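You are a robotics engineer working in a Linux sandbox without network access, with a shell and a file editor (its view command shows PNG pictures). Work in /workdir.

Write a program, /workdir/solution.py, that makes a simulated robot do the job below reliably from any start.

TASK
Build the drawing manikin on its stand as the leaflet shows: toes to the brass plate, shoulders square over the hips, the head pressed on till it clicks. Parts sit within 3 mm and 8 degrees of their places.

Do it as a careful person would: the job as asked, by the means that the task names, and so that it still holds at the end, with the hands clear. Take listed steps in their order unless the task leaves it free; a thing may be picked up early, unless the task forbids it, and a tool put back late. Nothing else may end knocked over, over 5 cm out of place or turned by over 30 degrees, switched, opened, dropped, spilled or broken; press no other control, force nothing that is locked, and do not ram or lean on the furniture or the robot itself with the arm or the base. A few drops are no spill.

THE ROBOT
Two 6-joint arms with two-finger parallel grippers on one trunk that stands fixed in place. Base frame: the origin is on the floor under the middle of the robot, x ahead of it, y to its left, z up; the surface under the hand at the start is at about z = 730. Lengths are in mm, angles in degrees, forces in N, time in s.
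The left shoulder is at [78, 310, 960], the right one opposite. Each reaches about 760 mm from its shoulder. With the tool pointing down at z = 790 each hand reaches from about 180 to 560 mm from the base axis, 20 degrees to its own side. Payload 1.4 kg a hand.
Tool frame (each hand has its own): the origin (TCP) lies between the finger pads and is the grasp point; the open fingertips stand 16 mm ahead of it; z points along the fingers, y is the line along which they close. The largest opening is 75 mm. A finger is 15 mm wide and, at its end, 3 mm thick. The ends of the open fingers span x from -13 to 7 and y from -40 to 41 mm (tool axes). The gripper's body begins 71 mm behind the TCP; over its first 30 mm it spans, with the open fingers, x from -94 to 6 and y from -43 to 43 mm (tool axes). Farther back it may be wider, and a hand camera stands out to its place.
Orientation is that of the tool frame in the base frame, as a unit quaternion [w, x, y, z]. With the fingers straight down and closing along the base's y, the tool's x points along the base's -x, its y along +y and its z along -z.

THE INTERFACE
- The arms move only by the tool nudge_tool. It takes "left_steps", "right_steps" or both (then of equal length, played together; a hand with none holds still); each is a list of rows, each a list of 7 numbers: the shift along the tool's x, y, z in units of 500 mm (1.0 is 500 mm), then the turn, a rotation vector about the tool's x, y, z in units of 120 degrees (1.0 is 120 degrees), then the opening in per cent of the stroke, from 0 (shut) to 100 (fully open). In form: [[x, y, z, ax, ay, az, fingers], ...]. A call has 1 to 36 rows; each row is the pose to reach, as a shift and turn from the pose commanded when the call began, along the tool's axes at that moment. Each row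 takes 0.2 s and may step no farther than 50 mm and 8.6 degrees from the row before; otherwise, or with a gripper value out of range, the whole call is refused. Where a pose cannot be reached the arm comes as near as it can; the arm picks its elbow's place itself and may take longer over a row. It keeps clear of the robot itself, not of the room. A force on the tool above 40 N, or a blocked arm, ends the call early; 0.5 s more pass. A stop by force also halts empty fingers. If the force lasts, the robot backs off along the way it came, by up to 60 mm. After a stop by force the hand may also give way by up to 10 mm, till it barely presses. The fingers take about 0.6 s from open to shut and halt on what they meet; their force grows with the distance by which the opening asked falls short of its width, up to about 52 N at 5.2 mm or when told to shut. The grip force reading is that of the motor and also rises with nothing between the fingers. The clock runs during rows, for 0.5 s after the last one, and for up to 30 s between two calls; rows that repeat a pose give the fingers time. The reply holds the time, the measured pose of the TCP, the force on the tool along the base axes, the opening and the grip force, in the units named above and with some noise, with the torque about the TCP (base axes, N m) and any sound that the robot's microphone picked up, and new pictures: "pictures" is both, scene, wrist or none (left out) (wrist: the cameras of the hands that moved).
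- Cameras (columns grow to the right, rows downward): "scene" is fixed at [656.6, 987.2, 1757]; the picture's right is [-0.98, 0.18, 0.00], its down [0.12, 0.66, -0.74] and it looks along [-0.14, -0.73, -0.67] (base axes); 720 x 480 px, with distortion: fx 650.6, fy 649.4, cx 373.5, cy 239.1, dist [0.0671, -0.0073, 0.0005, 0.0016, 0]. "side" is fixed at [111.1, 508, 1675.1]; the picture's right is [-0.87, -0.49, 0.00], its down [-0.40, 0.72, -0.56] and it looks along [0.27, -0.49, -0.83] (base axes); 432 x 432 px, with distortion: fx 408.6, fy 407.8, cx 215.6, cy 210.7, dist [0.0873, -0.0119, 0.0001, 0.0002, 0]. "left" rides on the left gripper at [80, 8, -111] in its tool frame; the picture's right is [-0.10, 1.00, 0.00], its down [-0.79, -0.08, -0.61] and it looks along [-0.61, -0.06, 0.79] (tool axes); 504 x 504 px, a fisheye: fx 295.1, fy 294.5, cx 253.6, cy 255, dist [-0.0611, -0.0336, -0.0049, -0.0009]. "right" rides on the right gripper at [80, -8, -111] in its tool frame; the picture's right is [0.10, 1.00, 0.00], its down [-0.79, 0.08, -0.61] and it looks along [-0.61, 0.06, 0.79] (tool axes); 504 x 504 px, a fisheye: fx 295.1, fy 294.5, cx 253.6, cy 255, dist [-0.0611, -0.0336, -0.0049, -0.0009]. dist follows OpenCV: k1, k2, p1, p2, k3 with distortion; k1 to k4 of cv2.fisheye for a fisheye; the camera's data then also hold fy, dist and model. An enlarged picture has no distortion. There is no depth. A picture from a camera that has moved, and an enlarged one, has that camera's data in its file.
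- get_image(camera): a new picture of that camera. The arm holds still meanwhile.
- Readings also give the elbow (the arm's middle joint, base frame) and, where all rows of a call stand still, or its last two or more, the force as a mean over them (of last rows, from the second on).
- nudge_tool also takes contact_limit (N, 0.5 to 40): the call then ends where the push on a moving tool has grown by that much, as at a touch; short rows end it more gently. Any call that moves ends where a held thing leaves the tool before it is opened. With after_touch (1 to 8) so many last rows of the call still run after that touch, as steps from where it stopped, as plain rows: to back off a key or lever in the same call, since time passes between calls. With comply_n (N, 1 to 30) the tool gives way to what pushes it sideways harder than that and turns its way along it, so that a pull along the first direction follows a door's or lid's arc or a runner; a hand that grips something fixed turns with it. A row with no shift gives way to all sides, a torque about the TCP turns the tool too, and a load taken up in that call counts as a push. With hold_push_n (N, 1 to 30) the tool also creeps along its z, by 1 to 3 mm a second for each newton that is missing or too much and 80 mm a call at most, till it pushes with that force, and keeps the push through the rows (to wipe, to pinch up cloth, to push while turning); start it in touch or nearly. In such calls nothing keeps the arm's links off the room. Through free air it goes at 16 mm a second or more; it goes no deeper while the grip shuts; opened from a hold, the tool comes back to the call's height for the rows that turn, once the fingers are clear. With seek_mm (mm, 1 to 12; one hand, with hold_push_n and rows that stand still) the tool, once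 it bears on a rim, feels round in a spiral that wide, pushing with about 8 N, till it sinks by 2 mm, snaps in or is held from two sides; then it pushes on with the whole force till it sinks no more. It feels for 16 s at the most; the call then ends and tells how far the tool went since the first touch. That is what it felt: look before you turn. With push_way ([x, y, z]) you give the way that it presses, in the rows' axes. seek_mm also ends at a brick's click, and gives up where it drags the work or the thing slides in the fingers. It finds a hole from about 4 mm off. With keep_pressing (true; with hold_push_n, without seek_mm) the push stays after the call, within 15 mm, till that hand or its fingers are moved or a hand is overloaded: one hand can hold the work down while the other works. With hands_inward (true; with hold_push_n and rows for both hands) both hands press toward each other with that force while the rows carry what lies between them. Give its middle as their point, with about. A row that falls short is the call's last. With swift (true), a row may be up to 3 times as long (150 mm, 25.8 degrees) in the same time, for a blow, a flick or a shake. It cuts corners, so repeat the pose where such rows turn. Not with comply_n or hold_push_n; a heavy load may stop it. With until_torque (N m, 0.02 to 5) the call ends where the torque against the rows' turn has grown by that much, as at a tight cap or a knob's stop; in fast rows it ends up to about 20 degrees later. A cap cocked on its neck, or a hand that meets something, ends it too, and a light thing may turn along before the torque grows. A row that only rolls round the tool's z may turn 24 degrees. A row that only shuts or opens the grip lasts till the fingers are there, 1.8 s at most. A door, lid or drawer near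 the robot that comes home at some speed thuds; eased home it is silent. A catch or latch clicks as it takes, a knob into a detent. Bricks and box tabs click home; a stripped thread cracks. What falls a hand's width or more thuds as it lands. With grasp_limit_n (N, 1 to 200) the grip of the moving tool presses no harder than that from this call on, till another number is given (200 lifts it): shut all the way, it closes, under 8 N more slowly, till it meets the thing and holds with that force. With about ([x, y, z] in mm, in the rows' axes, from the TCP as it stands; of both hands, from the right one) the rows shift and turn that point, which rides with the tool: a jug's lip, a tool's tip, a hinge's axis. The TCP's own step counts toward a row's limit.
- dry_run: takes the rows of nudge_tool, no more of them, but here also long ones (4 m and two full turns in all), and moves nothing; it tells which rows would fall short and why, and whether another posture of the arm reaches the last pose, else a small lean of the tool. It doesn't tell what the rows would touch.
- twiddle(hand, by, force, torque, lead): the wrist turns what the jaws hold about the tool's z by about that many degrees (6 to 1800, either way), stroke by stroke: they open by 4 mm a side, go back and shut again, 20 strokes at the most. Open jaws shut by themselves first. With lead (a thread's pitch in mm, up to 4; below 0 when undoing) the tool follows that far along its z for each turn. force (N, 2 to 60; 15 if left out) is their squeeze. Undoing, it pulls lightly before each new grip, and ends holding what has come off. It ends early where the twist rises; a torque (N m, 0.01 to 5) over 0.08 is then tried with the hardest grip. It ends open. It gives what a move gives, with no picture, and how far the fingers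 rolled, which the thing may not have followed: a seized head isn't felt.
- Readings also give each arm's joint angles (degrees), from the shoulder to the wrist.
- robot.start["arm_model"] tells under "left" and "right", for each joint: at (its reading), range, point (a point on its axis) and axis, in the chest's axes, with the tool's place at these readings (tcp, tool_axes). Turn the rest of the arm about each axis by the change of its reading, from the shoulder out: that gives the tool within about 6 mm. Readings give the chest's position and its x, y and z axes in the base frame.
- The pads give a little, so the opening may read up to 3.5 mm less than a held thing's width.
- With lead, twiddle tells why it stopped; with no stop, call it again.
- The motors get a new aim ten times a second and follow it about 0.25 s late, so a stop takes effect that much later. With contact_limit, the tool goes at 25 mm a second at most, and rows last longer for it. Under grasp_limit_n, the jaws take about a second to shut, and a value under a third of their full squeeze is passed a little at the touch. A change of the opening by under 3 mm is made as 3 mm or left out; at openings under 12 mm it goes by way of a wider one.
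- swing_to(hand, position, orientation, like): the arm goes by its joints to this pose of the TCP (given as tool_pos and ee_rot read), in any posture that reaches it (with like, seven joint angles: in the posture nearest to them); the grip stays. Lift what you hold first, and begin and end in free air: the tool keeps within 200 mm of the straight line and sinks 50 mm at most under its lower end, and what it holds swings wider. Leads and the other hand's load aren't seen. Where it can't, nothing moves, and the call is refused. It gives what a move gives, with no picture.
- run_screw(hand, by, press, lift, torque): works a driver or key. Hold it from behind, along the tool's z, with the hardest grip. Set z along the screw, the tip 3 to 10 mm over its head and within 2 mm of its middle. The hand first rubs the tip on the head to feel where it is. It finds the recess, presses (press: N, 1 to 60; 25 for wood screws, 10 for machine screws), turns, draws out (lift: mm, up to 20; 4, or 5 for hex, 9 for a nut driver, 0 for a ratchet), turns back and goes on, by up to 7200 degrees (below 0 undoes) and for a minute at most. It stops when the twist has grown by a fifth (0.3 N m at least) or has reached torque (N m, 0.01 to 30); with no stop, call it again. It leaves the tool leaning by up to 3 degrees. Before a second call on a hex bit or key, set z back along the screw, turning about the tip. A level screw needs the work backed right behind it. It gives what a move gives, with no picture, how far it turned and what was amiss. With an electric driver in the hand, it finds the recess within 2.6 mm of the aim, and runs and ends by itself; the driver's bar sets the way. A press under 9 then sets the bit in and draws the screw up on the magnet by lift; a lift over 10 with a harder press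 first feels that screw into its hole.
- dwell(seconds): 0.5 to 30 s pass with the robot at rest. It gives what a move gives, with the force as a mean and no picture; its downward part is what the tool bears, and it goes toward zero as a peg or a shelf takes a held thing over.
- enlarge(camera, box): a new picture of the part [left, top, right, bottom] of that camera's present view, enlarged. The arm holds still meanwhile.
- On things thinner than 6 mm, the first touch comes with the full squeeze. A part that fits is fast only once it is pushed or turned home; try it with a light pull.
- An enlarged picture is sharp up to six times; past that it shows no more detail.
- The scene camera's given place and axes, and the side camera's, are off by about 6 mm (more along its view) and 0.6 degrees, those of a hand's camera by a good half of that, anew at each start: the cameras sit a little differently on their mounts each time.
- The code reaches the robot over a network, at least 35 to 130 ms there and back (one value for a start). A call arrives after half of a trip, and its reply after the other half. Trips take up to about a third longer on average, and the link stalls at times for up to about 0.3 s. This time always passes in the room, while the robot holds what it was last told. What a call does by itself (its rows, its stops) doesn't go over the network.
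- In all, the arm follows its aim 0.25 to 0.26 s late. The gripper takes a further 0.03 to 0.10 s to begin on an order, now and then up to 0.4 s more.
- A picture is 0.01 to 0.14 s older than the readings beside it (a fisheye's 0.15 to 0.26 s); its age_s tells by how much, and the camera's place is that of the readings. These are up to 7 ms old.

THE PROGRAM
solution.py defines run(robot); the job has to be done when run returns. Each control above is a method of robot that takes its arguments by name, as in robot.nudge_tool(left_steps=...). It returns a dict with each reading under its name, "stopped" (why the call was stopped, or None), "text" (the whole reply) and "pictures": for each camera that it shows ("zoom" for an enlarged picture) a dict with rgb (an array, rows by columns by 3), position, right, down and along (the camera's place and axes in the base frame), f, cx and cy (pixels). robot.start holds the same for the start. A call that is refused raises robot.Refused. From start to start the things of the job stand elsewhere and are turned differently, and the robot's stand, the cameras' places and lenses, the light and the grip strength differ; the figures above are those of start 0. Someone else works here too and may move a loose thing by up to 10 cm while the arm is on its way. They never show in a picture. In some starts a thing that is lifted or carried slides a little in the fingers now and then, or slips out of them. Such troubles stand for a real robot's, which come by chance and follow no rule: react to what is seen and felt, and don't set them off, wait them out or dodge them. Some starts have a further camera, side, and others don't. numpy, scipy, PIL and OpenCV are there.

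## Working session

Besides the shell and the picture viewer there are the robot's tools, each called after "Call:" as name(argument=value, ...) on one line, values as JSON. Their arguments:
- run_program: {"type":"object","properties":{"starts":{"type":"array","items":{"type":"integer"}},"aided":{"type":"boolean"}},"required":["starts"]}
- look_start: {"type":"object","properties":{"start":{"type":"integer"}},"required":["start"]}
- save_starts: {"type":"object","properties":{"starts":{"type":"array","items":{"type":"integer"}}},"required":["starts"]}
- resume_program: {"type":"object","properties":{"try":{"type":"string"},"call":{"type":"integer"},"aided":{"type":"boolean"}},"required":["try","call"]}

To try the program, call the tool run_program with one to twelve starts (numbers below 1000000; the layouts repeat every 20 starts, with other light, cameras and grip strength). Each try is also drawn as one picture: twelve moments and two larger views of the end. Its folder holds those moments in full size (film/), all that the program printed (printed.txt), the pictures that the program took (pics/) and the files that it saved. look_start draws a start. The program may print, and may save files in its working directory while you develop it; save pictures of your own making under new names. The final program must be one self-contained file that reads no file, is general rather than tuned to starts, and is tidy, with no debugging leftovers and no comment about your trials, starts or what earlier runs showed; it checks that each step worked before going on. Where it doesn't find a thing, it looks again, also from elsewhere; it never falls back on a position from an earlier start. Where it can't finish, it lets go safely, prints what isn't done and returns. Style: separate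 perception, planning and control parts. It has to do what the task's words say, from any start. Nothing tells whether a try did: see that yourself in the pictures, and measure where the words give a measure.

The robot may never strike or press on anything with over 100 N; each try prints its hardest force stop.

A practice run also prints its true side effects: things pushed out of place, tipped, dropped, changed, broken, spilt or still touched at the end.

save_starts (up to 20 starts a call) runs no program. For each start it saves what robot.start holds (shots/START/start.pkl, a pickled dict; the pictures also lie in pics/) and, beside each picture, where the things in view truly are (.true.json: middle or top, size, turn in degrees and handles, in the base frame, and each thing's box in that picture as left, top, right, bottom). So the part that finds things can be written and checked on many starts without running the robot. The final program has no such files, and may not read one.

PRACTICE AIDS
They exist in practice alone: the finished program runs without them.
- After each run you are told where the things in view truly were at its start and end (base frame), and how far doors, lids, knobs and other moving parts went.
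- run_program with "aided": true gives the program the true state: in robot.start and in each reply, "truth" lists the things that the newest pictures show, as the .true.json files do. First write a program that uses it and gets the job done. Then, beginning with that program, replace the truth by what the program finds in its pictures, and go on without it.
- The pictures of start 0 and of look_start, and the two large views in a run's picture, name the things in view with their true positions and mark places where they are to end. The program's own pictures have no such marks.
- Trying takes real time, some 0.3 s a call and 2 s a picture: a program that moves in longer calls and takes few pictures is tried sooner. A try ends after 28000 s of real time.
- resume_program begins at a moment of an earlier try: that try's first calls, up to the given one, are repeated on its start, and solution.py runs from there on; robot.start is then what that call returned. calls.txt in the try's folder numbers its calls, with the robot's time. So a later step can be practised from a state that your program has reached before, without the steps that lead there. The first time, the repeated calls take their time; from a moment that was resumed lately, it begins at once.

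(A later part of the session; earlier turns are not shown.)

```bash
cd /workdir && cat src/c_vision.py src/d_belief.py
```

```text
# ======================================================================================
# Perception 1: finding the outlines of known shapes in a picture.
# ======================================================================================


def chroma(rgb):
    """How warm and how red a colour is, whatever its brightness."""
    log = np.log(rgb + 4)
    return np.stack([log[..., 0] - log[..., 2], log[..., 0] - log[..., 1]], -1)


def sample(image, uv):
    flat = np.ascontiguousarray(uv.reshape(len(uv), -1, 2), np.float32)
    out = cv2.remap(image, flat, None, cv2.INTER_LINEAR, borderMode=cv2.BORDER_REPLICATE)
    return out.reshape(uv.shape[:-1] + image.shape[2:])


def camera_frame(picture):
    T = frame(picture["position"])
    T[:3, :3] = Rotation.from_matrix(np.c_[picture["right"], picture["down"], picture["along"]]).as_matrix()
    return T


class Lens:
    def __init__(self, picture):
        self.focal = np.array([picture["f"], picture.get("fy", picture["f"])])
        self.centre = np.array([picture["cx"], picture["cy"]])
        self.fisheye = np.asarray(picture["dist"]) if picture.get("model") == "fisheye" else None
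        self.size = np.array(picture["rgb"].shape[1::-1])

    def bend(self, angle):
        return angle * np.polyval(np.r_[self.fisheye[::-1], 1], angle ** 2)

    def project(self, points):
        """Pixels of points in the camera's frame."""
        if self.fisheye is None:
            flat = points[..., :2] / np.maximum(points[..., 2:], 1e-3)
        else:
            off = np.maximum(norm(points[..., :2]), 1e-9)
            flat = points[..., :2] * (self.bend(np.minimum(np.arctan2(off, points[..., 2]), 1.25)) / off)[..., None]
        return flat * self.focal + self.centre

    def sees(self, uv, margin=4):
        inside = ((uv > margin) & (uv < self.size - 1 - margin)).all(-1)
        if self.fisheye is not None:
            inside &= norm(uv - self.centre) < 0.92 * self.focal[0] - margin
        return inside


class View:
    """A picture, the camera that took it, and how much each pixel looks like each material."""

    def __init__(self, picture, camera, grey):
        self.lens, self.camera = Lens(picture), camera
        self.rgb = cv2.GaussianBlur(picture["rgb"].astype(np.float32), (0, 0), 0.7)
        smooth = cv2.GaussianBlur(self.rgb, (0, 0), 0.8)
        warm, red = np.moveaxis(chroma(smooth) - np.float32(grey), -1, 0)
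        hue = red - 0.39 * warm
        self.looks = {
            WOOD: ramp(warm, 0.18, 0.45) * ramp(hue, 0.13, 0.06) * ramp(hue, -0.17, -0.11),
            WALNUT: ramp(warm, 0.0, 0.2) * ramp(hue - 0.04 * warm, -0.01, 0.04),
            BRASS: ramp(warm, 0.3, 0.5) * ramp(hue, -0.02, -0.1),
            DARK: -1.5 * np.log(np.minimum(smooth.mean(-1), 130) + 4),
        }


class Contour:
    """Points of one body's visible outline, in its own frame and in the picture, with outward normals."""

    def __init__(self, view, body, material, point, uv, normal):
        self.view, self.body = view, body
        self.material, self.point, self.uv, self.normal = material, point, uv, normal

    def motion(self):
        """The points' pixels now, and how far they go along their normals as the body moves."""
        T = inv(self.view.camera.pose) @ self.body.pose
        seen = apply(T, self.point)
        uv = self.view.lens.project(seen)
        slope = np.stack([((self.view.lens.project(seen + d) - uv) * self.normal).sum(1)
                          for d in np.eye(3) * 0.01], 1) / 0.01 @ T[:3, :3]
        return uv, np.c_[slope, np.cross(self.point, slope) * RAD]

    def best_shift(self, reach):
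        """The shift in the picture that lays the outline best on the edges of its materials."""
        pick = np.linspace(0, len(self.uv) - 1, min(len(self.uv), 200)).astype(int)
        material, uv, normal = self.material[pick], self.uv[pick], self.normal[pick]
        step = max(1.5, reach / 14)
        ticks = np.arange(-np.ceil(reach / step), np.ceil(reach / step) + 1) * step
        shifts = np.stack(np.meshgrid(ticks, ticks), -1).reshape(-1, 2)
        score = np.zeros(len(shifts))
        gap = 1.5 + step
        for kind in set(material) & set(self.view.looks):
            image = cv2.GaussianBlur(self.view.looks[kind], (0, 0), 0.5 * step)
            rows = material == kind
            at = uv[rows, None] + shifts
            edge = sample(image, at - gap * normal[rows, None]) - sample(image, at + gap * normal[rows, None])
            score += (edge * self.view.lens.sees(at, 0)).sum(0)
        score = (score + 1) * (1 - 0.2 * (norm(shifts) / reach) ** 2)
        return shifts[score.argmax()]

    def seek(self, reach, shift=(0, 0)):
        """Finds where along each normal the material ends, and how clear that edge is (0 to 1)."""
        view, normal, half = self.view, self.normal, 4
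        steps = np.arange(-reach - half, reach + half + 1)
        line = (self.uv + shift)[:, None] + steps[None, :, None] * normal[:, None]
        lines = [line + side * (normal[:, ::-1] * [1, -1])[:, None] for side in (-1.2, 0, 1.2)]
        colour = sum(sample(view.rgb, part) for part in lines) / 3
        look = np.zeros(colour.shape[:2])
        for kind in set(self.material) & set(view.looks):
            rows = self.material == kind
            look[rows] = sum(sample(view.looks[kind], part[rows]) for part in lines) / 3
        width = 2 * reach + 1
        inside = sum(look[:, i:i + width] for i in range(half - 1)) / (half - 1)
        outside = sum(look[:, i:i + width] for i in range(half + 2, 2 * half + 1)) / (half - 1)
        inside[self.material == STEEL] = 0.42
        jump = norm(colour[:, half + 1:half + 1 + width] - colour[:, half - 1:half - 1 + width])
        jump /= jump.max(1, keepdims=True) + 1e-6
        offsets = steps[half:-half]
        best = ((inside - outside) * (0.5 + 0.5 * jump) * (1 - 0.3 * (offsets / (reach + 1)) ** 2)).argmax(1)
        rows = np.arange(len(best))
        near = colour[rows[:, None], best[:, None] + np.arange(2 * half + 1)]
        contrast = near[:, -2:].mean(1) - near[:, :2].mean(1)
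        slope = np.maximum((np.diff(near, axis=1) * unit(contrast)[:, None]).sum(-1), 0) ** 2
        fine = slope @ (np.arange(2 * half) - half + 0.5) / (slope.sum(1) + 1e-9)
        self.reach = reach
        self.merged = np.minimum(inside, outside)[:, reach] > 0.5
        self.edge = self.uv + shift + (offsets[best] + fine)[:, None] * normal
        self.clear = (ramp((inside - outside)[rows, best], 0.25, 0.6) * ramp(norm(contrast), 5, 14)
                      * view.lens.sees(self.edge))


def hull(uv):
    return cv2.convexHull(np.round(uv * 8).astype(np.int32))


def paint(view, bodies):
    """What each pixel should show (8 times the body's index plus the material, or -1), and about how far off.

    Pins and the stand count as farther than they are, and the grippers as nearer, to be hidden or hide in doubt.
    """
    lens = view.lens
    labels = np.full(lens.size[::-1], -1, np.int16)
    depths = np.full(lens.size[::-1], 1e6, np.float32)
    cells = []
    for index, body in enumerate(bodies):
        points = apply(inv(view.camera.pose) @ body.pose, body.shape.points)
        uv = np.clip(lens.project(points), -2e4, 2e4)
        ahead = points[:, 2] > 0.2 * norm(points)
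        if not ahead.any() or (uv[ahead].max(0) < 0).any() or (uv[ahead].min(0) > lens.size).any():
            continue
        for start, stop, material in body.shape.cells:
            if ahead[start:stop].all():
                depth = norm(points[start:stop].mean(0)) + {WALNUT: 90, STEEL: 30, DARK: -22}.get(material, 0)
                cells.append((depth, index * 8 + material, hull(uv[start:stop])))
    for depth, label, corners in sorted(cells, key=lambda cell: -cell[0]):
        cv2.fillConvexPoly(labels, corners, label, shift=3)
        cv2.fillConvexPoly(depths, corners, float(depth), shift=3)
    return labels, depths


def contours(view, bodies, wanted, spacing=4.0):
    """The outlines of the wanted bodies, less what is hidden or stands before the same material."""
    lens = view.lens
    labels, depths = paint(view, bodies)
    fringe = cv2.dilate(np.uint8(labels % 8 == DARK), np.ones((int(lens.focal[0] / 30) | 1,) * 2, np.uint8))
    found = []
    for index in np.flatnonzero(np.bincount(labels[labels >= 0] // 8)):
        body = bodies[index]
        if body not in wanted:
            continue
        material, point, at, normal = rim(body.shape, inv(view.camera.pose) @ body.pose, lens, spacing)
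        inner, outer, farther = (tuple(np.clip(np.round(at + step * normal), 0, lens.size - 1).astype(int).T[::-1])
                                 for step in (-1.5, 2.5, 5))
        keep = lens.sees(at, 6) & (labels[inner] == index * 8 + material) & ((material != STEEL) | (fringe[inner] == 0))
        for beyond in (outer, farther):
            keep &= (depths[beyond] > depths[inner]) & ((labels[beyond] < 0) | (labels[beyond] % 8 != material))
        keep &= (labels[outer] // 8 != index) | (material == BRASS) | (material == STEEL)
        if keep.sum() >= 6:
            found.append(Contour(view, body, material[keep], point[keep], at[keep], normal[keep]))
    return found


def rim(shape, T, lens, spacing):
    """Evenly spaced points on the edges at which a shape turns away from the camera."""
    points = apply(T, shape.points)
    uv, ahead = np.clip(lens.project(points), -2e4, 2e4), points[:, 2] > 0.2 * norm(points)
    facing = ((origin(inv(T)) - shape.centres) * shape.normals).sum(1) > 0
    edge = np.flatnonzero((facing[shape.sides[:, 0]] != facing[shape.sides[:, 1]]) & ahead[shape.edges].all(1))
    ends = shape.edges[edge]
    length = np.minimum(norm(uv[ends[:, 1]] - uv[ends[:, 0]]), 1500) + 1e-6
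    total = np.cumsum(length)
    spots = np.arange(spacing / 2, length.sum(), spacing)
    which = np.minimum(np.searchsorted(total, spots), len(edge) - 1)
    share = (1 - (total[which] - spots) / length[which])[:, None]
    edge, ends = edge[which], ends[which]
    start, stop = shape.points[ends[:, 0]], shape.points[ends[:, 1]]
    point = start + (stop - start) * share
    at = lens.project(apply(T, point))
    normal = unit(lens.project(apply(T, point + 0.01 * (stop - start))) - at)[:, ::-1] * [1, -1]
    outward = lens.project(apply(T, point + 0.1 * shape.normals[shape.sides[edge]].sum(1))) - at
    return shape.materials[edge], point, at, normal * np.sign((normal * outward).sum(1))[:, None]


# ======================================================================================
# Perception 2: one Kalman filter over the parts' poses and the errors of arms and cameras.
# ======================================================================================


class Node:
    """A frame that hangs on a parent: at its rest pose, but for an error that the filter estimates."""

    size = 6

    def __init__(self, parent=None, rest=np.eye(4), shape=None):
        self.parent, self.rest, self.shape = parent, rest, shape
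        self.span = slice(0, 0)

    def local(self, error):
        """The pose on the parent, and how it moves with the error."""
        if not len(error):
            return self.rest, np.zeros((6, 0))
        return self.rest @ frame(error[:3], error[3:]), np.eye(6)


class Wrist(Node):
    """The tool as the joints give it, each of them off by an offset and by its sag under load."""

    size = 12

    def __init__(self, linkage):
        super().__init__()
        self.linkage, self.joints = linkage, linkage.zero

    def local(self, error):
        load = self.linkage.load(self.joints)
        joints = self.joints + error[:6] + error[6:] * load
        T = self.linkage.pose(joints)
        J = np.kron(np.eye(2), T[:3, :3].T) @ self.linkage.jacobian(joints)
        return T, np.c_[J, J * load]


class Belief:
    def __init__(self):
        self.nodes, self.state, self.spread = [], np.zeros(0), np.zeros((0, 0))

    def add(self, node, doubt=None):
        """Takes a node in; without a doubt (standard deviations of its error) it is rigid on its parent."""
        if doubt is not None:
            node.span = slice(len(self.state), len(self.state) + node.size)
            self.state = np.pad(self.state, (0, node.size))
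            self.spread = np.pad(self.spread, (0, node.size))
            self.spread[node.span, node.span] = np.diag(np.square(doubt))
        self.nodes.append(node)
        self.refresh()
        return node

    def refresh(self):
        """Gives each node its pose in the base frame, and its slope: how that moves with the state."""
        done = set()

        def settle(node):
            if node in done:
                return
            done.add(node)
            local, own = node.local(self.state[node.span])
            node.pose, node.slope = local, np.zeros((6, len(self.state)))
            if node.parent is not None:
                settle(node.parent)
                node.pose, node.slope = node.parent.pose @ local, adjoint(inv(local)) @ node.parent.slope
            node.slope[:, node.span] += own

        for each in self.nodes:
            settle(each)

    def fade(self, node, doubt, keep=0.0):
        """Keeps only a share of what is known of a node's error, and tops its doubt up again."""
        keep = np.broadcast_to(keep, node.size)
        self.state[node.span] *= keep
        self.spread[node.span] *= keep[:, None]
        self.spread[:, node.span] *= keep
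        self.spread[node.span, node.span] += np.diag((1 - keep ** 2) * np.square(doubt))
        self.refresh()

    def blur(self, node, doubt):
        """Allows for a motion of the node that was not seen."""
        self.spread[node.span, node.span] += np.diag(np.square(doubt))

    def hang(self, node, parent, rest, doubt):
        node.parent, node.rest = parent, rest
        self.fade(node, doubt)

    def save(self):
        return self.state.copy(), self.spread.copy()

    def restore(self, saved):
        self.state, self.spread = saved[0].copy(), saved[1].copy()
        self.refresh()

    def relative(self, node, other):
        """How a node moves with the state as seen from another, in its own axes."""
        return node.slope - adjoint(inv(node.pose) @ other.pose) @ other.slope

    def doubt(self, node, other):
        slope = self.relative(node, other)
        return np.sqrt(np.abs(np.diag(slope @ self.spread @ slope.T)))

    def fit(self, views, wanted, rounds=5):
        """Lays the wanted bodies' outlines on the pictures' edges; tells how well each of them matches."""
        bodies = [node for node in self.nodes if node.shape is not None]
        start, prior = self.state.copy(), self.spread
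        for turn in range(rounds):
            found = [contour for view in views for contour in contours(view, bodies, wanted)]
            for contour in found:
                rows = contour.motion()[1] @ self.relative(contour.body, contour.view.camera)
                play = 3 * np.sqrt(np.quantile(((rows @ prior) * rows).sum(1), 0.8))
                shift = contour.best_shift(min(play, 70)) if turn == 0 and play > 7 else (0, 0)
                contour.seek(int(max(3, min(play + 2, 14) * 0.72 ** turn)), shift)
                contour.offset = ((contour.edge - contour.uv - shift) * contour.normal).sum(1)
            for _ in range(3):
                H, g = np.zeros_like(prior), np.zeros_like(start)
                for contour in found:
                    slope = self.relative(contour.body, contour.view.camera)
                    information, pull = evidence(contour)
                    H += slope.T @ information @ slope
                    g += slope.T @ pull
                spread = np.linalg.solve(np.eye(len(start)) + prior @ H, prior)
                self.state = start + spread @ (g + H @ (self.state - start))
                self.refresh()
                for contour in found:
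                    contour.offset = ((contour.edge - contour.motion()[0]) * contour.normal).sum(1)
        self.spread = (spread + spread.T) / 2
        self.found = found
        return {body: match([contour for contour in found if contour.body is body]) for body in wanted}


def evidence(contour):
    """What a contour's edges tell about a small motion of its body, as information and pull.

    Stray edges count little, and so do errors that the whole outline shares: a shift or a swelling.
    """
    uv, rows = contour.motion()
    offset = ((contour.edge - uv) * contour.normal).sum(1)
    pixels_per_mm = np.median(norm(rows[:, :3]))
    noise = max(np.hypot(0.35, 0.1 * pixels_per_mm), (contour.reach - 2) / 4)
    weight = contour.clear / (1 + (contour.offset / (1.5 * noise)) ** 2) / noise ** 2 * min(1, 2 / pixels_per_mm)
    rows = np.c_[rows, contour.normal, contour.material != STEEL, contour.material == STEEL]
    H, g = rows.T @ (rows * weight[:, None]), rows.T @ (weight * offset)
    shared = np.hypot([0.1, 0.1, 0.2, 0.5], np.array([0.04, 0.04, 0.05, 0.1]) * pixels_per_mm)
    lean = H[:6, 6:] @ inv(H[6:, 6:] + np.diag(shared ** -2.0))
    return H[:6, :6] - lean @ H[6:, :6], g[:6] - lean @ g[6:]


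def match(found):
    """The share of a body's outline that lies on clear edges; little if little of it is in view."""
    hits = [(contour.clear * (np.abs(contour.offset) < 2))[(contour.material != STEEL) & ~contour.merged]
            for contour in found]
    hits = np.concatenate(hits + [np.zeros(0)])
    return hits.sum() / max(len(hits), 20)


ON_BOARD = np.array([1, 1, 0.1, 0.1, 0.1, 2])
LET_GO = np.array([0.4, 0.4, 3, 1.5, 1.5, 4])
JOSTLED = np.array([0.08, 0.08, 0.05, 0.25, 0.25, 0.6])
IN_HAND = np.array([1.5, 1.5, 1.5, 2.5, 2.5, 2.5])
TOOL_PLAY = np.array([0.7, 0.7, 0.7, 0.25, 0.25, 0.25])


class Part(Node):
    def __init__(self, kind, parent, rest):
        super().__init__(parent, rest, kind.shape)
        self.kind = kind

    def unsure(self, doubt):
        """The doubt without the turn that a round part does not show."""
        return doubt * [1, 1, 1, 1, 1, self.kind.period > 0]


class Hand:
    """Where one arm's tool, fingers and camera truly are.

    The readings are the motors'. Pulled by their command, they run ahead of the links: by the gears' flex,
    and in the first joint, which no weight bears on, by its backlash.
    """

    FLEX = np.array([0.055, 0.055, 0.025, 0.03, 0.08, 0.08])
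    BACKLASH = 0.15
    TAUT = 0.12

    def __init__(self, belief, start, side):
        self.belief, self.side = belief, side
        self.linkage = Linkage(start, side)
        picture = start["pictures"][side]
        self.lens = Lens(picture)
        self.grey = chroma(picture["rgb"][440:500, 200:300].reshape(-1, 3).mean(0))
        self.wrist = belief.add(Wrist(self.linkage), [1, 1, 1, 1.5, 1.5, 1.5, 0, 0.08, 0.2, 0.5, 0.5, 0])
        self.tool = belief.add(Node(self.wrist, shape=PALM), TOOL_PLAY)
        self.fingers = [belief.add(Node(self.tool, shape=shape)) for shape in FINGERS.values()]
        self.wrist.joints = self.command = self.read(start)
        mount = inv(self.linkage.pose(self.joints)) @ camera_frame(picture)
        self.camera = belief.add(Node(self.tool, mount), [3, 3, 3, 0.35, 0.35, 0.35])
        self.held = None
        self.outward = 1 if side == "left" else -1
        self.home = self.linkage.solve(frame((340, 290 * self.outward, 1020)) @ turned(Y, 150), self.joints)[0]
        self.take(start)

    @property
    def joints(self):
        return self.wrist.joints

    def read(self, reply):
        """The joint angles, refined by the tool's pose, which is read more finely."""
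        coarse = np.array(reply[self.side + "_joint angles"])[Linkage.MOVING]
        T = frame(reply[self.side + "_tool_pos"])
        T[:3, :3] = Rotation.from_quat(np.roll(reply[self.side + "_ee_rot"], -1)).as_matrix()
        weight = 1 / np.array([0.04] * 3 + [0.04] * 3)
        J = self.linkage.jacobian(coarse) * weight[:, None]
        error = difference(self.linkage.pose(coarse), T) * weight
        return coarse + np.linalg.solve(J.T @ J + np.eye(6) / 0.03 ** 2, J.T @ error)

    def take(self, reply):
        """Follows the readings of a reply."""
        motors = self.read(reply)
        self.pull = self.command - motors
        joints = motors - self.FLEX * self.pull
        if abs(self.pull[0]) > self.TAUT:
            joints[0] -= self.BACKLASH * np.sign(self.pull[0])
        else:
            joints[0] = np.clip(self.joints[0], joints[0] - self.BACKLASH, joints[0] + self.BACKLASH)
        travel = np.abs(joints - self.joints).max()
        self.wrist.joints = joints
        self.width = reply[self.side + "_gripper_width"]
        for finger, side in zip(self.fingers, FINGERS):
            finger.rest = moved(Y, side * self.width / 2)
        self.belief.fade(self.tool, TOOL_PLAY, np.exp(-max(travel - 0.3, 0) / 30))

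    def command_for(self, joints, pull):
        """The command that pulls so hard at links that stand at these angles."""
        command = joints + pull * (1 + self.FLEX)
        command[..., 0] += self.BACKLASH * np.clip(pull[0] / self.TAUT, -1, 1)
        return command

    def true_joints(self, joints):
        error = self.belief.state[self.wrist.span]
        return joints + error[:6] + error[6:] * self.linkage.load(joints)

    def tool_at(self, joints):
        return self.linkage.pose(self.true_joints(joints)) @ inv(self.wrist.pose) @ self.tool.pose

    def carried(self):
        """Points on what the hand holds, in the tool's frame."""
        if self.held is None:
            return np.zeros((0, 3))
        return apply(inv(self.tool.pose) @ self.held.pose, self.held.shape.skin)

    def solve(self, goal, seed):
        """The joint readings at which the tool truly is at the goal, and by how much they miss it."""
        joints, miss = self.linkage.solve(goal @ inv(self.tool.pose) @ self.wrist.pose, self.true_joints(seed))
        return 2 * joints - self.true_joints(joints), miss

    def view(self, picture):
        return View(picture, self.camera, self.grey)

    def frame_around(self, points, margin=10):
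        """The square of the camera's picture that holds these points."""
        uv = self.lens.project(apply(inv(self.camera.pose), points))
        low, high = np.clip(uv.min(0), 40, self.lens.size - 40), np.clip(uv.max(0), 40, self.lens.size - 40)
        half = np.clip((high - low).max() / 2 + margin, 42, 190)
        middle = np.clip((low + high) / 2, half, self.lens.size - half)
        return [int(value) for value in np.r_[middle - half, middle + half]]
```

```bash
cd /workdir && cat src/e_world.py src/f_plan.py
```

```text
class World:
    """All that the program knows of the robot and of the parts."""

    def __init__(self, start):
        self.belief = Belief()
        self.hands = [Hand(self.belief, start, side) for side in ("left", "right")]
        self.board = self.belief.add(Node(None, moved(Z, 738)), [0, 0, 8, 0, 0, 0])
        self.parts = []
        self.back, self.span = np.inf, (-np.inf, np.inf)

    def other(self, hand):
        return self.hands[hand is self.hands[0]]

    def add(self, kind, rest, doubt):
        part = Part(kind, self.board, rest)
        self.parts.append(self.belief.add(part, part.unsure(doubt * ON_BOARD)))
        return part


# ======================================================================================
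# Planning: clearances, routes, grasps and viewpoints.
# ======================================================================================

FAR = 45.0
LINK_RADIUS = 42.0
LIFT, HOVER = 40.0, 22.0
PITCHES = (50, 60, 40, 70, 30, 80)


class Trouble(Exception):
    """A step that cannot be done."""


class Slot:
    """A place in the manikin: the kind of part that goes there, and the seats (slot, index) it rests on."""

    def __init__(self, name, kind, *seats, over=0.0):
        self.name, self.kind, self.seats, self.over = name, kind, seats, over
        self.pin = seats[0][0].kind.pin - over if seats else 0
        self.part = None

    def carrier(self):
        """The part that takes this one along when it moves."""
        below = self.seats[0][0]
        while len(self.seats) > 1 and below.seats:
            below = below.seats[0][0]
        return below.part

    def approach(self):
        """From the seat to where the part hovers over its pin."""
        return self.ideal()[:3, 2] * (self.pin + HOVER)

    def ideal(self):
        """Where the part's origin is in a manikin that stands quite straight."""
        if not self.seats:
            return self.part.pose
        frames = [slot.ideal() @ slot.kind.seats[index] @ moved(Z, self.over) for slot, index in self.seats]
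        return between(frames[0], frames[-1], 0.5)

    def target(self):
        """Where the part's origin has to be, given where the parts under it are now."""
        frames = [slot.part.pose @ slot.kind.seats[index] @ moved(Z, self.over) for slot, index in self.seats]
        if len(frames) == 1:
            return frames[0]
        base = self.carrier().pose
        first, second = (origin(inv(base) @ T @ moved(Z, self.pin)) for T in frames)
        across = first - second
        return base @ frame((first + second) / 2 - self.pin * Z, Z * np.arctan2(-across[0], across[1]) / RAD)


def leaflet():
    """The stand, and the slots in the order in which the leaflet fills them."""
    def pair(name, kind, seats):
        return [Slot(f"{side} {name}", kind, seat) for side, seat in zip(("right", "left"), seats)]

    stand = Slot("stand", STAND)
    shins = pair("shin", SHIN, [(stand, 0), (stand, 1)])
    thighs = pair("thigh", THIGH, [(shin, 0) for shin in shins])
    hips = Slot("hips", HIPS, *[(thigh, 0) for thigh in thighs])
    waist = Slot("waist", WAIST, (hips, 0))
    chest = Slot("chest", CHEST, (hips, 0), over=origin(WAIST.seats[0])[2])
    head = Slot("head", HEAD, (chest, 2))
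    arms = pair("upper arm", UPPER_ARM, [(chest, 0), (chest, 1)])
    forearms = pair("forearm", FOREARM, [(arm, 0) for arm in arms])
    hands = pair("hand", HAND, [(forearm, 0) for forearm in forearms])
    return stand, [*shins, *thighs, hips, waist, chest, head, *arms, *forearms, *hands]


def attitude(yaw, pitch):
    """The tool pointing down, swung forward by pitch and then about the vertical by yaw."""
    return turned(Z, yaw) @ turned(Y, 180 - np.asarray(pitch))


def gripper_skin(width):
    return np.concatenate([PALM.skin] + [shape.skin + side * width / 2 * Y for side, shape in FINGERS.items()])


def link_points(hand, joints):
    """Points along the forearm and the wrist."""
    points = hand.linkage.chain(hand.true_joints(joints))[1]
    shares = np.linspace(0, 1, 6)[:, None]
    return np.concatenate([points[..., 2:3, :] * (1 - shares) + points[..., 3:4, :] * shares, points[..., 4:, :]], -2)


def strain(hand, joints):
    """Grows as joints near their ends, the elbow straightens or the wrist's axes line up."""
    margin = np.minimum(joints - hand.linkage.low, hand.linkage.high - joints)
    return (ramp(margin, 14, 0) ** 2).sum(-1) * 8 + 8 * ramp(joints[..., 2], 65, 25) ** 2 \
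        + 6 * ramp(np.abs(joints[..., 4] - 90), 55, 85) ** 2


class Room:
    """What one hand has to keep clear of."""

    def __init__(self, world, hand, without=(), other_at=None):
        self.hand, self.floor = hand, origin(world.board.pose)[2]
        things = [part for part in world.parts if part not in without and part is not hand.held]
        points = [apply(part.pose, part.shape.skin) for part in things]
        self.things = cKDTree(np.concatenate(points))
        self.back, self.span = world.back, world.span
        other = world.other(hand)
        joints, width, carried = other_at or (other.joints, other.width, other.carried())
        self.links = cKDTree(link_points(other, joints))
        self.gripper = cKDTree(apply(other.tool_at(joints), np.r_[gripper_skin(width), carried]))

    def distance(self, points, radius=0.0):
        """How far the nearest of these points is from anything, up to FAR."""
        height = points[:, 2] - self.floor
        bound = FAR + radius
        return min(height.min(), bound, (self.back + 0.6 * height - points[:, 0]).min(),
                   self.things.query(points, distance_upper_bound=bound)[0].min(),
                   self.gripper.query(points, distance_upper_bound=bound + 10)[0].min() - 10,
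                   self.links.query(points[::3], distance_upper_bound=bound + LINK_RADIUS)[0].min() - LINK_RADIUS
                   ) - radius

    def straying(self, joints):
        """How far the hand reaches down beside the parts' area, where other things may stand."""
        points = apply(self.hand.tool_at(joints), PALM.skin)
        beside = np.maximum(self.span[0] - points[:, 1], points[:, 1] - self.span[1])
        return max(np.minimum(beside, self.floor + 170 - points[:, 2]).max(), 0)

    def clearance(self, joints, skin):
        """For each posture of the arm, how far it and these points on its tool are from anything."""
        return np.array([min(self.distance(apply(tool, skin)), self.distance(links, LINK_RADIUS))
                         for tool, links in zip(self.hand.tool_at(joints), link_points(self.hand, joints))])


def joint_line(hand, start, stop, spacing):
    """Postures between two, such that the hand goes about that far from one to the next."""
    a, b = hand.linkage.pose(np.array([start, stop]))
    gap = difference(a, b)
    length = max(norm(gap[:3]), 3 * norm(gap[3:]), 3 * np.abs(stop - start).max())
    return np.linspace(start, stop, int(length / spacing) + 2)


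def plan_route(world, hand, goal, width=None):
    """Postures that lead from the present one to the goal, well clear of everything."""
    room = Room(world, hand)
    skin = np.r_[gripper_skin(hand.width if width is None else width), hand.carried()]
    ends = np.array([hand.joints, goal])
    out = hand.outward
    offsets = np.array([(0, 0, 0), (0, 0, 40), (0, 0, 90), (0, 0, 150), (-50, 0, 30), (-110, 0, 60), (-150, 0, 130),
                        (-30, 70 * out, 40), (-90, 110 * out, 90)], float)
    needs = np.minimum(room.clearance(ends, skin) - 1.5, 24)
    stubs = []
    for end, need in zip(ends, needs):
        vias, miss = hand.solve(frame(offsets) @ hand.tool_at(end), end)
        stubs.append([])
        for via, length in zip(vias[miss < 25], norm(offsets[miss < 25])):
            clear = room.clearance(joint_line(hand, end, via, 18), skin)
            if clear.min() >= need:
                stubs[-1].append((via, length, clear[-1]))
    pairs = sorted(itertools.product(*stubs), key=lambda pair: pair[0][1] + pair[1][1])
    best, route = 8.0, None
    for (first, _, first_clear), (second, _, second_clear) in pairs:
        if min(first_clear, second_clear) > best:
            clear = room.clearance(joint_line(hand, first, second, 22), skin).min()
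            if clear > best:
                best, route = clear, [first, second, goal]
            if best >= 22:
                break
    if route is None:
        raise Trouble(f"the {hand.side} hand finds no clear way")
    return route


class Stance:
    """A way for a hand to stand around a part: where its tool is, and along which line it comes and goes."""

    def __init__(self, grasp, joints, way, width, opening, cost):
        self.grasp, self.joints, self.way = grasp, joints, way
        self.width, self.opening, self.cost = width, opening, cost


def stances(world, hand, part, pose, lift, grasps, width):
    """For each grasp (the tool in the part's frame), the stance around the part at this pose, or None.

    The hand has to reach as well when the part is lifted from there.
    """
    room = Room(world, hand, without=[part])
    joints, miss = hand.solve(pose @ grasps, hand.home)
    lifted, short = hand.solve(frame(lift) @ pose @ grasps, joints)
    strains = np.maximum(strain(hand, joints), strain(hand, lifted))
    own = cKDTree(part.shape.skin)
    top = part.shape.points[:, 2].max()
    found = [None] * len(grasps)
    for i in np.flatnonzero((np.maximum(miss, short) < 0.5) & (strains < 6)):
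        options = []
        for opening in np.unique(np.minimum([width + 12, width + 22], STROKE)):
            skin = gripper_skin(opening)
            around = min(room.clearance(joints[i:i + 1], skin)[0],
                         own.query(apply(grasps[i], skin), distance_upper_bound=FAR)[0].min() + 5)
            options.append((around, opening, skin))
        around, opening, skin = max(options, key=lambda option: option[0])
        if around < 3:
            continue
        options = []
        for way in (-(width + 30) * grasps[i, :3, 2], (top - grasps[i, 2, 3] + 25) * Z,
                    unit(Z - grasps[i, :3, 2]) * (width + 45)):
            backed = frame(np.outer([0.3, 0.65, 1], way)) @ grasps[i]
            path, off = hand.solve(pose @ backed, joints[i])
            if off.max() < 0.5:
                clear = np.minimum(room.clearance(path, skin), [
                    own.query(apply(T, skin), distance_upper_bound=FAR)[0].min() + 6 for T in backed])
                options.append((min(clear.min(), around, 16) + 0.1 * clear[-1], way))
        if options:
            clear, way = max(options, key=lambda option: option[0])
            cost = (strains[i] + 14 * ramp(clear, 20, 4) ** 2 + room.straying(joints[i]) / 8
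                    + ((joints[i, 4] - 90) / 60) ** 2 + (joints[i, 0] / 50) ** 2)
            found[i] = Stance(grasps[i], joints[i], way, width, opening, cost)
    return found


def plan_transfer(world, part, slot, hands):
    """The hand, and its stances where the part is and where it is to go, that suit best."""
    kind, best = part.kind, (np.inf,)
    for pitch, hand, (height, depth, width, sides) in itertools.product(PITCHES, hands, kind.grips):
        penalty = ((pitch - 52) / 20) ** 2 + depth / 12 + 2 * ramp(hand.outward * origin(part.pose)[1], 0, -100)
        if penalty >= best[0]:
            continue
        yaws = np.arange(-180, 180, 15) if sides is None else np.array(sides)
        grasps = moved(Z, height) @ attitude(yaws, pitch) @ frame((2, 0, -depth))
        there = stances(world, hand, part, slot.ideal(), slot.approach(), grasps, width)
        if not any(there):
            continue
        here = stances(world, hand, part, part.pose, LIFT * Z, grasps, width)
        for (i, pick), (j, place) in itertools.product(enumerate(here), enumerate(there)):
            if pick and place and (i == j or not kind.period) and pick.cost + place.cost + penalty < best[0]:
                best = (pick.cost + place.cost + penalty, hand, pick, place)
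    if len(best) == 1:
        raise Trouble(f"no hand can take the {kind.name} to its place")
    return best[1:]


def plan_placing(world, hand, slot):
    """How to turn the held part about its axis, which leaves it the same, and the hand's stance at the goal."""
    part = hand.held
    spins = np.arange(0, 360, part.kind.period or 15)
    grasps = turned(Z, spins) @ inv(part.pose) @ hand.tool.pose
    found = stances(world, hand, part, slot.ideal(), slot.approach(), grasps, hand.width + 1)
    if not any(found):
        raise Trouble(f"the {hand.side} hand cannot set the {part.kind.name} down as it holds it")
    return min((pair for pair in zip(spins, found) if pair[1]), key=lambda pair: pair[1].cost)


def plan_watch(world, hand, spot, across=None, other_at=None, ignore=()):
    """A posture from which the hand's camera sees a spot closely, square to the direction across if one is given."""
    yaw, pitch, distance, lift = (grid.ravel() for grid in np.meshgrid(
        np.arange(-90, 91, 15), (35, 50, 62, 75), (190, 235, 290), (10, 25)))
    turn = attitude(yaw, pitch)
    sight = (turned(Z, yaw) @ turned(Y, lift))[:, :3, 0]
    eye = spot - distance[:, None] * sight
    tools = frame(eye) @ turn @ frame(-origin(hand.camera.rest))
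    joints, miss = hand.solve(tools, hand.home)
    seen = (inv(tools @ hand.camera.rest) @ np.r_[spot, 1])[:, :3]
    below = np.arctan2(-seen[:, 1], seen[:, 2]) / RAD
    cost = strain(hand, joints) + distance / 100 + ((below - 12) / 15) ** 2 + lift / 30
    if across is not None:
        cost += 12 * (sight @ unit(across)) ** 2
    room = Room(world, hand, other_at=other_at)
    blinds = Room(world, hand, without=ignore, other_at=other_at)
    skin = gripper_skin(STROKE)
    best = (np.inf, None)
    for i in np.argsort(cost):
        if miss[i] < 1 and cost[i] < best[0]:
            clear = room.clearance(joints[i:i + 1], skin)[0]
            line = np.linspace(eye[i], spot - 22 * sight[i], 30)
            hidden = min(blinds.things.query(line)[0].min(), blinds.gripper.query(line[:-5])[0].min())
            total = cost[i] + 6 * ramp(clear, 40, 22) + 5 * ramp(hidden, 16, 3) + room.straying(joints[i]) / 8
            if clear > 22 and total < best[0]:
                best = (total, joints[i])
    if best[1] is None:
        raise Trouble(f"the {hand.side} hand finds no place to look from")
    return best[1]
```

```bash
cd /workdir && cat src/g_arm.py src/h_job.py
```

```text
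# ======================================================================================
# Control 1: moving one arm, whose joints are soft and stick.
# ======================================================================================


class Arm:
    """A joint slips only once its command leads it by some way; under a lesser pull it creeps."""

    CREEP_PULL = np.array([0.33, 1.1, 0.55, 0.8, 0.5, 0.5])
    CREEP_RATE = np.array([0.023, 0.0072, 0.021, 0.005, 0.002, 0.006])  # per second
    LOAD_SHARE = np.array([0, 0.9, 0.6, 0.3, 0, 0])  # of the friction at the usual load
    USUAL_LOAD = np.array([1, 7, 4.7, 0.85, 1, 1])  # N m
    STIFFNESS = np.array([1.4, 1.4, 1.4, 0.17, 0.17, 0.17])  # N m per degree

    def __init__(self, robot, world, hand):
        self.robot, self.world, self.hand = robot, world, hand
        self.lead = np.array([[0.5, 1.3, 1.05, 1.45, 1.0, 0.85], [-0.5, -1.85, -1.45, -1.5, -1.0, -0.85]])
        self.fingers = 100.0
        self.lost = False
        self.reply = robot.start

    def take(self, reply):
        self.reply = reply
        for hand in self.world.hands:
            hand.take(reply)

    def send(self, commands, **options):
        """Plays joint commands, one a row, as steps of the tool."""
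        hand = self.hand
        rows, last = [], hand.command
        for command in commands:
            gap = difference(*hand.linkage.pose(np.array([last, command])))
            rows += list(np.linspace(last, command, int(max(norm(gap[:3]) / 45, norm(gap[3:]) / 7.5)) + 2)[1:])
            last = command
        for first in range(0, len(rows), 36):
            chunk = np.array(rows[first:first + 36])
            steps = twist(inv(hand.linkage.pose(hand.command)) @ hand.linkage.pose(chunk)) / ([500] * 3 + [120] * 3)
            steps = [[*map(float, step), self.fingers] for step in steps]
            reply = self.robot.nudge_tool(**{hand.side + "_steps": steps}, pictures="none", **options)
            self.lost = bool(reply["stopped"])
            hand.command = hand.read(reply) if self.lost else chunk[-1]
            self.take(reply)
            if self.lost:
                break
        return self.reply

    def regain(self):
        """After a stop the command is unknown; a move to where the hand is makes it known again."""
        side, reply = self.hand.side, self.reply
        self.hand.command, self.lost = self.hand.read(reply), False
        self.take(self.robot.swing_to(hand=side, position=reply[side + "_tool_pos"],
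                                      orientation=reply[side + "_ee_rot"], like=reply[side + "_joint angles"]))

    def steady(self):
        """Takes the pull off the joints, but for enough to keep the first one's backlash taken up."""
        pull = np.eye(6)[0] * np.copysign(0.2, self.hand.pull[0])
        for _ in range(3):
            self.send([self.hand.command_for(self.hand.joints, pull)])
            if abs(self.hand.pull[0]) > self.hand.TAUT:
                break

    def follow(self, postures, spacing=26):
        """Goes through the postures, each joint's command leading it by what its friction takes."""
        hand = self.hand
        commands, way, last = [], np.zeros(6), hand.joints
        for posture in postures:
            if np.abs(posture - last).max() > 0.02:
                change = posture - last
                way = np.sign(change) * (np.abs(change) > 0.15)
                for joints in joint_line(hand, last, posture, spacing)[1:]:
                    friction = 1 + self.LOAD_SHARE * (np.abs(hand.linkage.load(joints)) / self.USUAL_LOAD - 1)
                    commands.append(hand.command_for(joints, np.select([way > 0, way < 0], self.lead) * friction))
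                last = posture
        if commands:
            self.send(commands + commands[-1:] * 2 + [hand.command_for(last, np.eye(6)[0] * 0.25 * way[0])])
            short = np.clip(last - hand.joints, -0.6, 0.6) * (np.abs(change) > 1) * (not self.lost)
            self.lead += 0.15 * short * np.array([way > 0, way < 0])
        return self.reply

    def travel(self, joints, width=None):
        if self.lost:
            self.regain()
        return self.follow(plan_route(self.world, self.hand, joints, width))

    def postures(self, goals):
        joints, miss = self.hand.solve(goals, self.hand.joints)
        if miss.max() > 3:
            raise Trouble(f"the {self.hand.side} hand cannot reach")
        return joints

    def slide(self, goal, spacing=12):
        """A straight move of the tool; it ends some two millimetres off."""
        tool = self.hand.tool.pose
        count = int(norm(origin(goal) - origin(tool)) / 20) + 1
        return self.follow(self.postures(between(tool, goal, np.arange(1, count + 1) / count)), spacing)

    def creep(self, point, goal, within=0.2, axis=Z, patience=150):
        """Brings a point of the tool to a goal, slowly and without slips: across the axis sooner than along it."""
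        hand = self.hand
        deadline = self.reply["time_s"] + patience
        while True:
            error = goal - apply(hand.tool.pose, point)
            if norm(error) < within or self.reply["time_s"] > deadline or self.lost:
                break
            along = error @ axis
            step = error + (np.clip(along, -1, 1) - along) * axis
            J = hand.linkage.jacobian(hand.true_joints(hand.joints), point)[:3]
            seconds = np.linalg.pinv(J * self.CREEP_PULL * self.CREEP_RATE) @ step
            duration = max(np.abs(seconds).max(), 2.5)
            pull = self.CREEP_PULL * seconds / duration
            self.send([hand.command_for(hand.joints, pull)] * int(min(duration - 1, 6) / 0.2))
        self.steady()
        return norm(error)

    def press(self, point, force):
        """Pulls at the joints so that a point of the tool bears with this force on what it touches."""
        hand = self.hand
        torque = force @ hand.linkage.jacobian(hand.true_joints(hand.joints), point)[:3] / RAD / 1000
        command = hand.command_for(hand.joints, torque / self.STIFFNESS)
        return self.send(list(np.linspace(hand.command, command, 4)[1:]) + [command] * 2)

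    def grip(self, width, **options):
        self.fingers = float(np.clip(width / STROKE * 100, 0, 100))
        return self.send([self.hand.command] * 4, **options)

    def picture(self, points=None):
        """A view from this hand's camera: all of it, or enlarged around some points."""
        side = self.hand.side
        if points is None:
            return self.hand.view(self.robot.get_image(camera=side)["pictures"][side])
        reply = self.robot.enlarge(camera=side, box=self.hand.frame_around(points))
        return self.hand.view(reply["pictures"]["zoom"])
# ======================================================================================
# Control 2: the job, step by step.
# ======================================================================================


class Astray(Trouble):
    """A part is not where it was thought to be."""


def outline(*parts):
    return np.concatenate([apply(part.pose, part.shape.points) for part in parts])


class Builder:
    def __init__(self, robot):
        self.robot = robot
        self.world = World(robot.start)
        self.belief = self.world.belief
        self.arms = {hand: Arm(robot, self.world, hand) for hand in self.world.hands}
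        self.stand, self.slots = leaflet()

    # ---- Looking ----

    def glance(self, hand):
        """A whole picture from one hand, which tells where that hand truly is."""
        view = self.arms[hand].picture()
        self.belief.fit([view], [part for part in self.world.parts if part.parent not in self.tools] + hand.fingers)
        return view

    @property
    def tools(self):
        return [hand.tool for hand in self.world.hands]

    def measure(self, part, hands, doubt, around=np.zeros((0, 3))):
        """Finds a part anew in enlarged pictures, allowing for that much of an unseen motion."""
        views = [self.arms[hand].picture(np.r_[outline(part), around]) for hand in hands]
        for hand in hands:
            self.belief.blur(hand.tool, TOOL_PLAY * 0.4)
        saved = self.belief.save()
        for scale in (1, 4):
            self.belief.blur(part, part.unsure(doubt * scale))
            if self.belief.fit(views, self.world.parts)[part] > 0.5:
                return
            self.belief.restore(saved)
        raise Astray(f"the {part.kind.name} is not where it was")

    def measure_at(self, slot, part, hands, doubt):
        """Finds a part together with the top of what it is to rest on."""
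        for other in self.slots:
            if other.part and other.part is not part:
                self.belief.blur(other.part, other.part.unsure(JOSTLED))
        below = apply(slot.target(), [(x, y, -45) for x in (-25, 25) for y in (-25, 25)])
        self.measure(part, hands, doubt, below)
        return twist(inv(slot.target()) @ part.pose)

    # ---- Handling ----

    def take_hold(self, hand, part, width):
        arm = self.arms[hand]
        arm.grip(0, grasp_limit_n=20)
        if abs(hand.width + 1 - width) > 5:
            raise Trouble(f"the fingers did not close on the {part.kind.name} as they should")
        arm.grip(0, grasp_limit_n=40)
        rest = inv(hand.tool.pose) @ part.pose
        rest = moved(Y, -apply(rest, origin(inv(rest)) * Z)[1]) @ rest
        self.belief.hang(part, hand.tool, rest, part.unsure(IN_HAND))
        hand.held = part

    def pick(self, hand, part, stance):
        arm = self.arms[hand]

        def grasp(share=0.0):
            return part.pose @ frame(stance.way * share) @ stance.grasp

        arm.grip(stance.opening)
        arm.travel(hand.solve(grasp(1), stance.joints)[0])
        self.glance(hand)
        self.measure(part, [hand], ON_BOARD * 2)
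        arm.slide(grasp(0.2))
        arm.slide(grasp(), 6)
        arm.steady()
        self.measure(part, [hand], ON_BOARD * 0.5)
        excess = norm(origin(inv(grasp()) @ hand.tool.pose) / [2.5, 1.3, 2.5])
        if excess > 1:
            arm.creep(np.zeros(3), origin(between(grasp(), hand.tool.pose, 0.7 / excess)), within=0.3)
        self.take_hold(hand, part, stance.width)
        arm.slide(moved(Z, LIFT) @ hand.tool.pose)
        self.measure(part, [hand], IN_HAND)

    def tool_for(self, hand, seat, height):
        """Where the tool is when the held part is that high over a seat."""
        return seat @ moved(Z, height) @ inv(hand.held.pose) @ hand.tool.pose

    def bring(self, hand, slot):
        """Carries the held part to over its pin, where the other hand watches it from the side."""
        part, other = hand.held, self.world.other(hand)
        spin, stance = plan_placing(self.world, hand, slot)
        self.belief.hang(part, hand.tool, inv(hand.tool.pose) @ part.pose @ turned(Z, -spin), part.unsure(IN_HAND))
        hover = hand.solve(self.tool_for(hand, slot.target(), slot.pin + HOVER), stance.joints)[0]
        spot = origin(slot.target() @ moved(Z, slot.pin))
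        sight = spot - origin(self.tool_for(hand, slot.target(), slot.pin) @ hand.camera.rest)
        self.arms[other].travel(plan_watch(self.world, other, spot, sight, (hover, hand.width, hand.carried()),
                                           [part] + [below.part for below, _ in slot.seats]))
        self.glance(other)
        self.arms[hand].travel(hover)
        return stance

    def engage(self, hand, slot):
        """Lines the socket up with the pin and lowers it until the pin is in."""
        arm, part = self.arms[hand], hand.held
        doubt = IN_HAND
        for _ in range(9):
            arm.steady()
            error = self.measure_at(slot, part, self.world.hands, doubt)
            gap, aside = error[2] - slot.pin, norm(error[:2])
            if gap < -2 and aside < 2:
                return
            doubt = IN_HAND * 0.3
            if gap > 9 or aside > 4 or norm(error[3:5]) > 2 or (part.kind.period and abs(error[5]) > 1.5):
                arm.slide(self.tool_for(hand, slot.target(), slot.pin + 5), 6)
            else:
                target = slot.target()
                goal = origin(target @ moved(Z, slot.pin + (1.5 if aside > 0.5 else -3)))
                arm.creep(origin(inv(hand.tool.pose) @ part.pose), goal, axis=target[:3, 2])
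        raise Trouble(f"the {slot.name} does not go onto its pin")

    def lower(self, hand, slot):
        """Slides the held part down its pin."""
        for _ in range(2):
            self.arms[hand].slide(self.tool_for(hand, slot.ideal(), 1), 4)
            if self.measure_at(slot, hand.held, self.world.hands, IN_HAND * 0.5)[2] < 4:
                return

    def press_home(self, hand, slot):
        """Presses the held part down, harder and harder, until it clicks."""
        arm, part = self.arms[hand], hand.held
        for force in range(4, 37, 4):
            reply = arm.press(origin(inv(hand.tool.pose) @ part.pose), -force * slot.target()[:3, 2])
            if "click" in reply["text"].lower():
                break
        arm.press(np.zeros(3), np.zeros(3))
        arm.steady()

    def let_go(self, hand, slot, stance):
        """Opens the fingers, and tells how far the part then is from its place."""
        part, carrier = hand.held, slot.carrier()
        self.arms[hand].grip(stance.opening)
        hand.held = None
        self.belief.hang(part, carrier, inv(carrier.pose) @ slot.target(), part.unsure(LET_GO))
        return self.measure_at(slot, part, self.world.hands, LET_GO * 0.5)

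    def fill(self, slot):
        loose = [part for part in self.world.parts if part.kind is slot.kind and part.parent is self.world.board]
        target = slot.target()
        part = min(loose, key=lambda part: norm(origin(part.pose) - origin(target)))
        hand, pick, _ = plan_transfer(self.world, part, slot, self.world.hands)
        self.pick(hand, part, pick)
        stance = self.bring(hand, slot)
        self.engage(hand, slot)
        self.lower(hand, slot)
        if slot.kind is HEAD:
            self.press_home(hand, slot)
        self.let_go(hand, slot, stance)
        slot.part = part
        self.arms[hand].slide(frame(slot.target()[:3, :3] @ stance.way) @ hand.tool.pose)
        for each in (hand, self.world.other(hand)):
            self.arms[each].travel(each.home)
```

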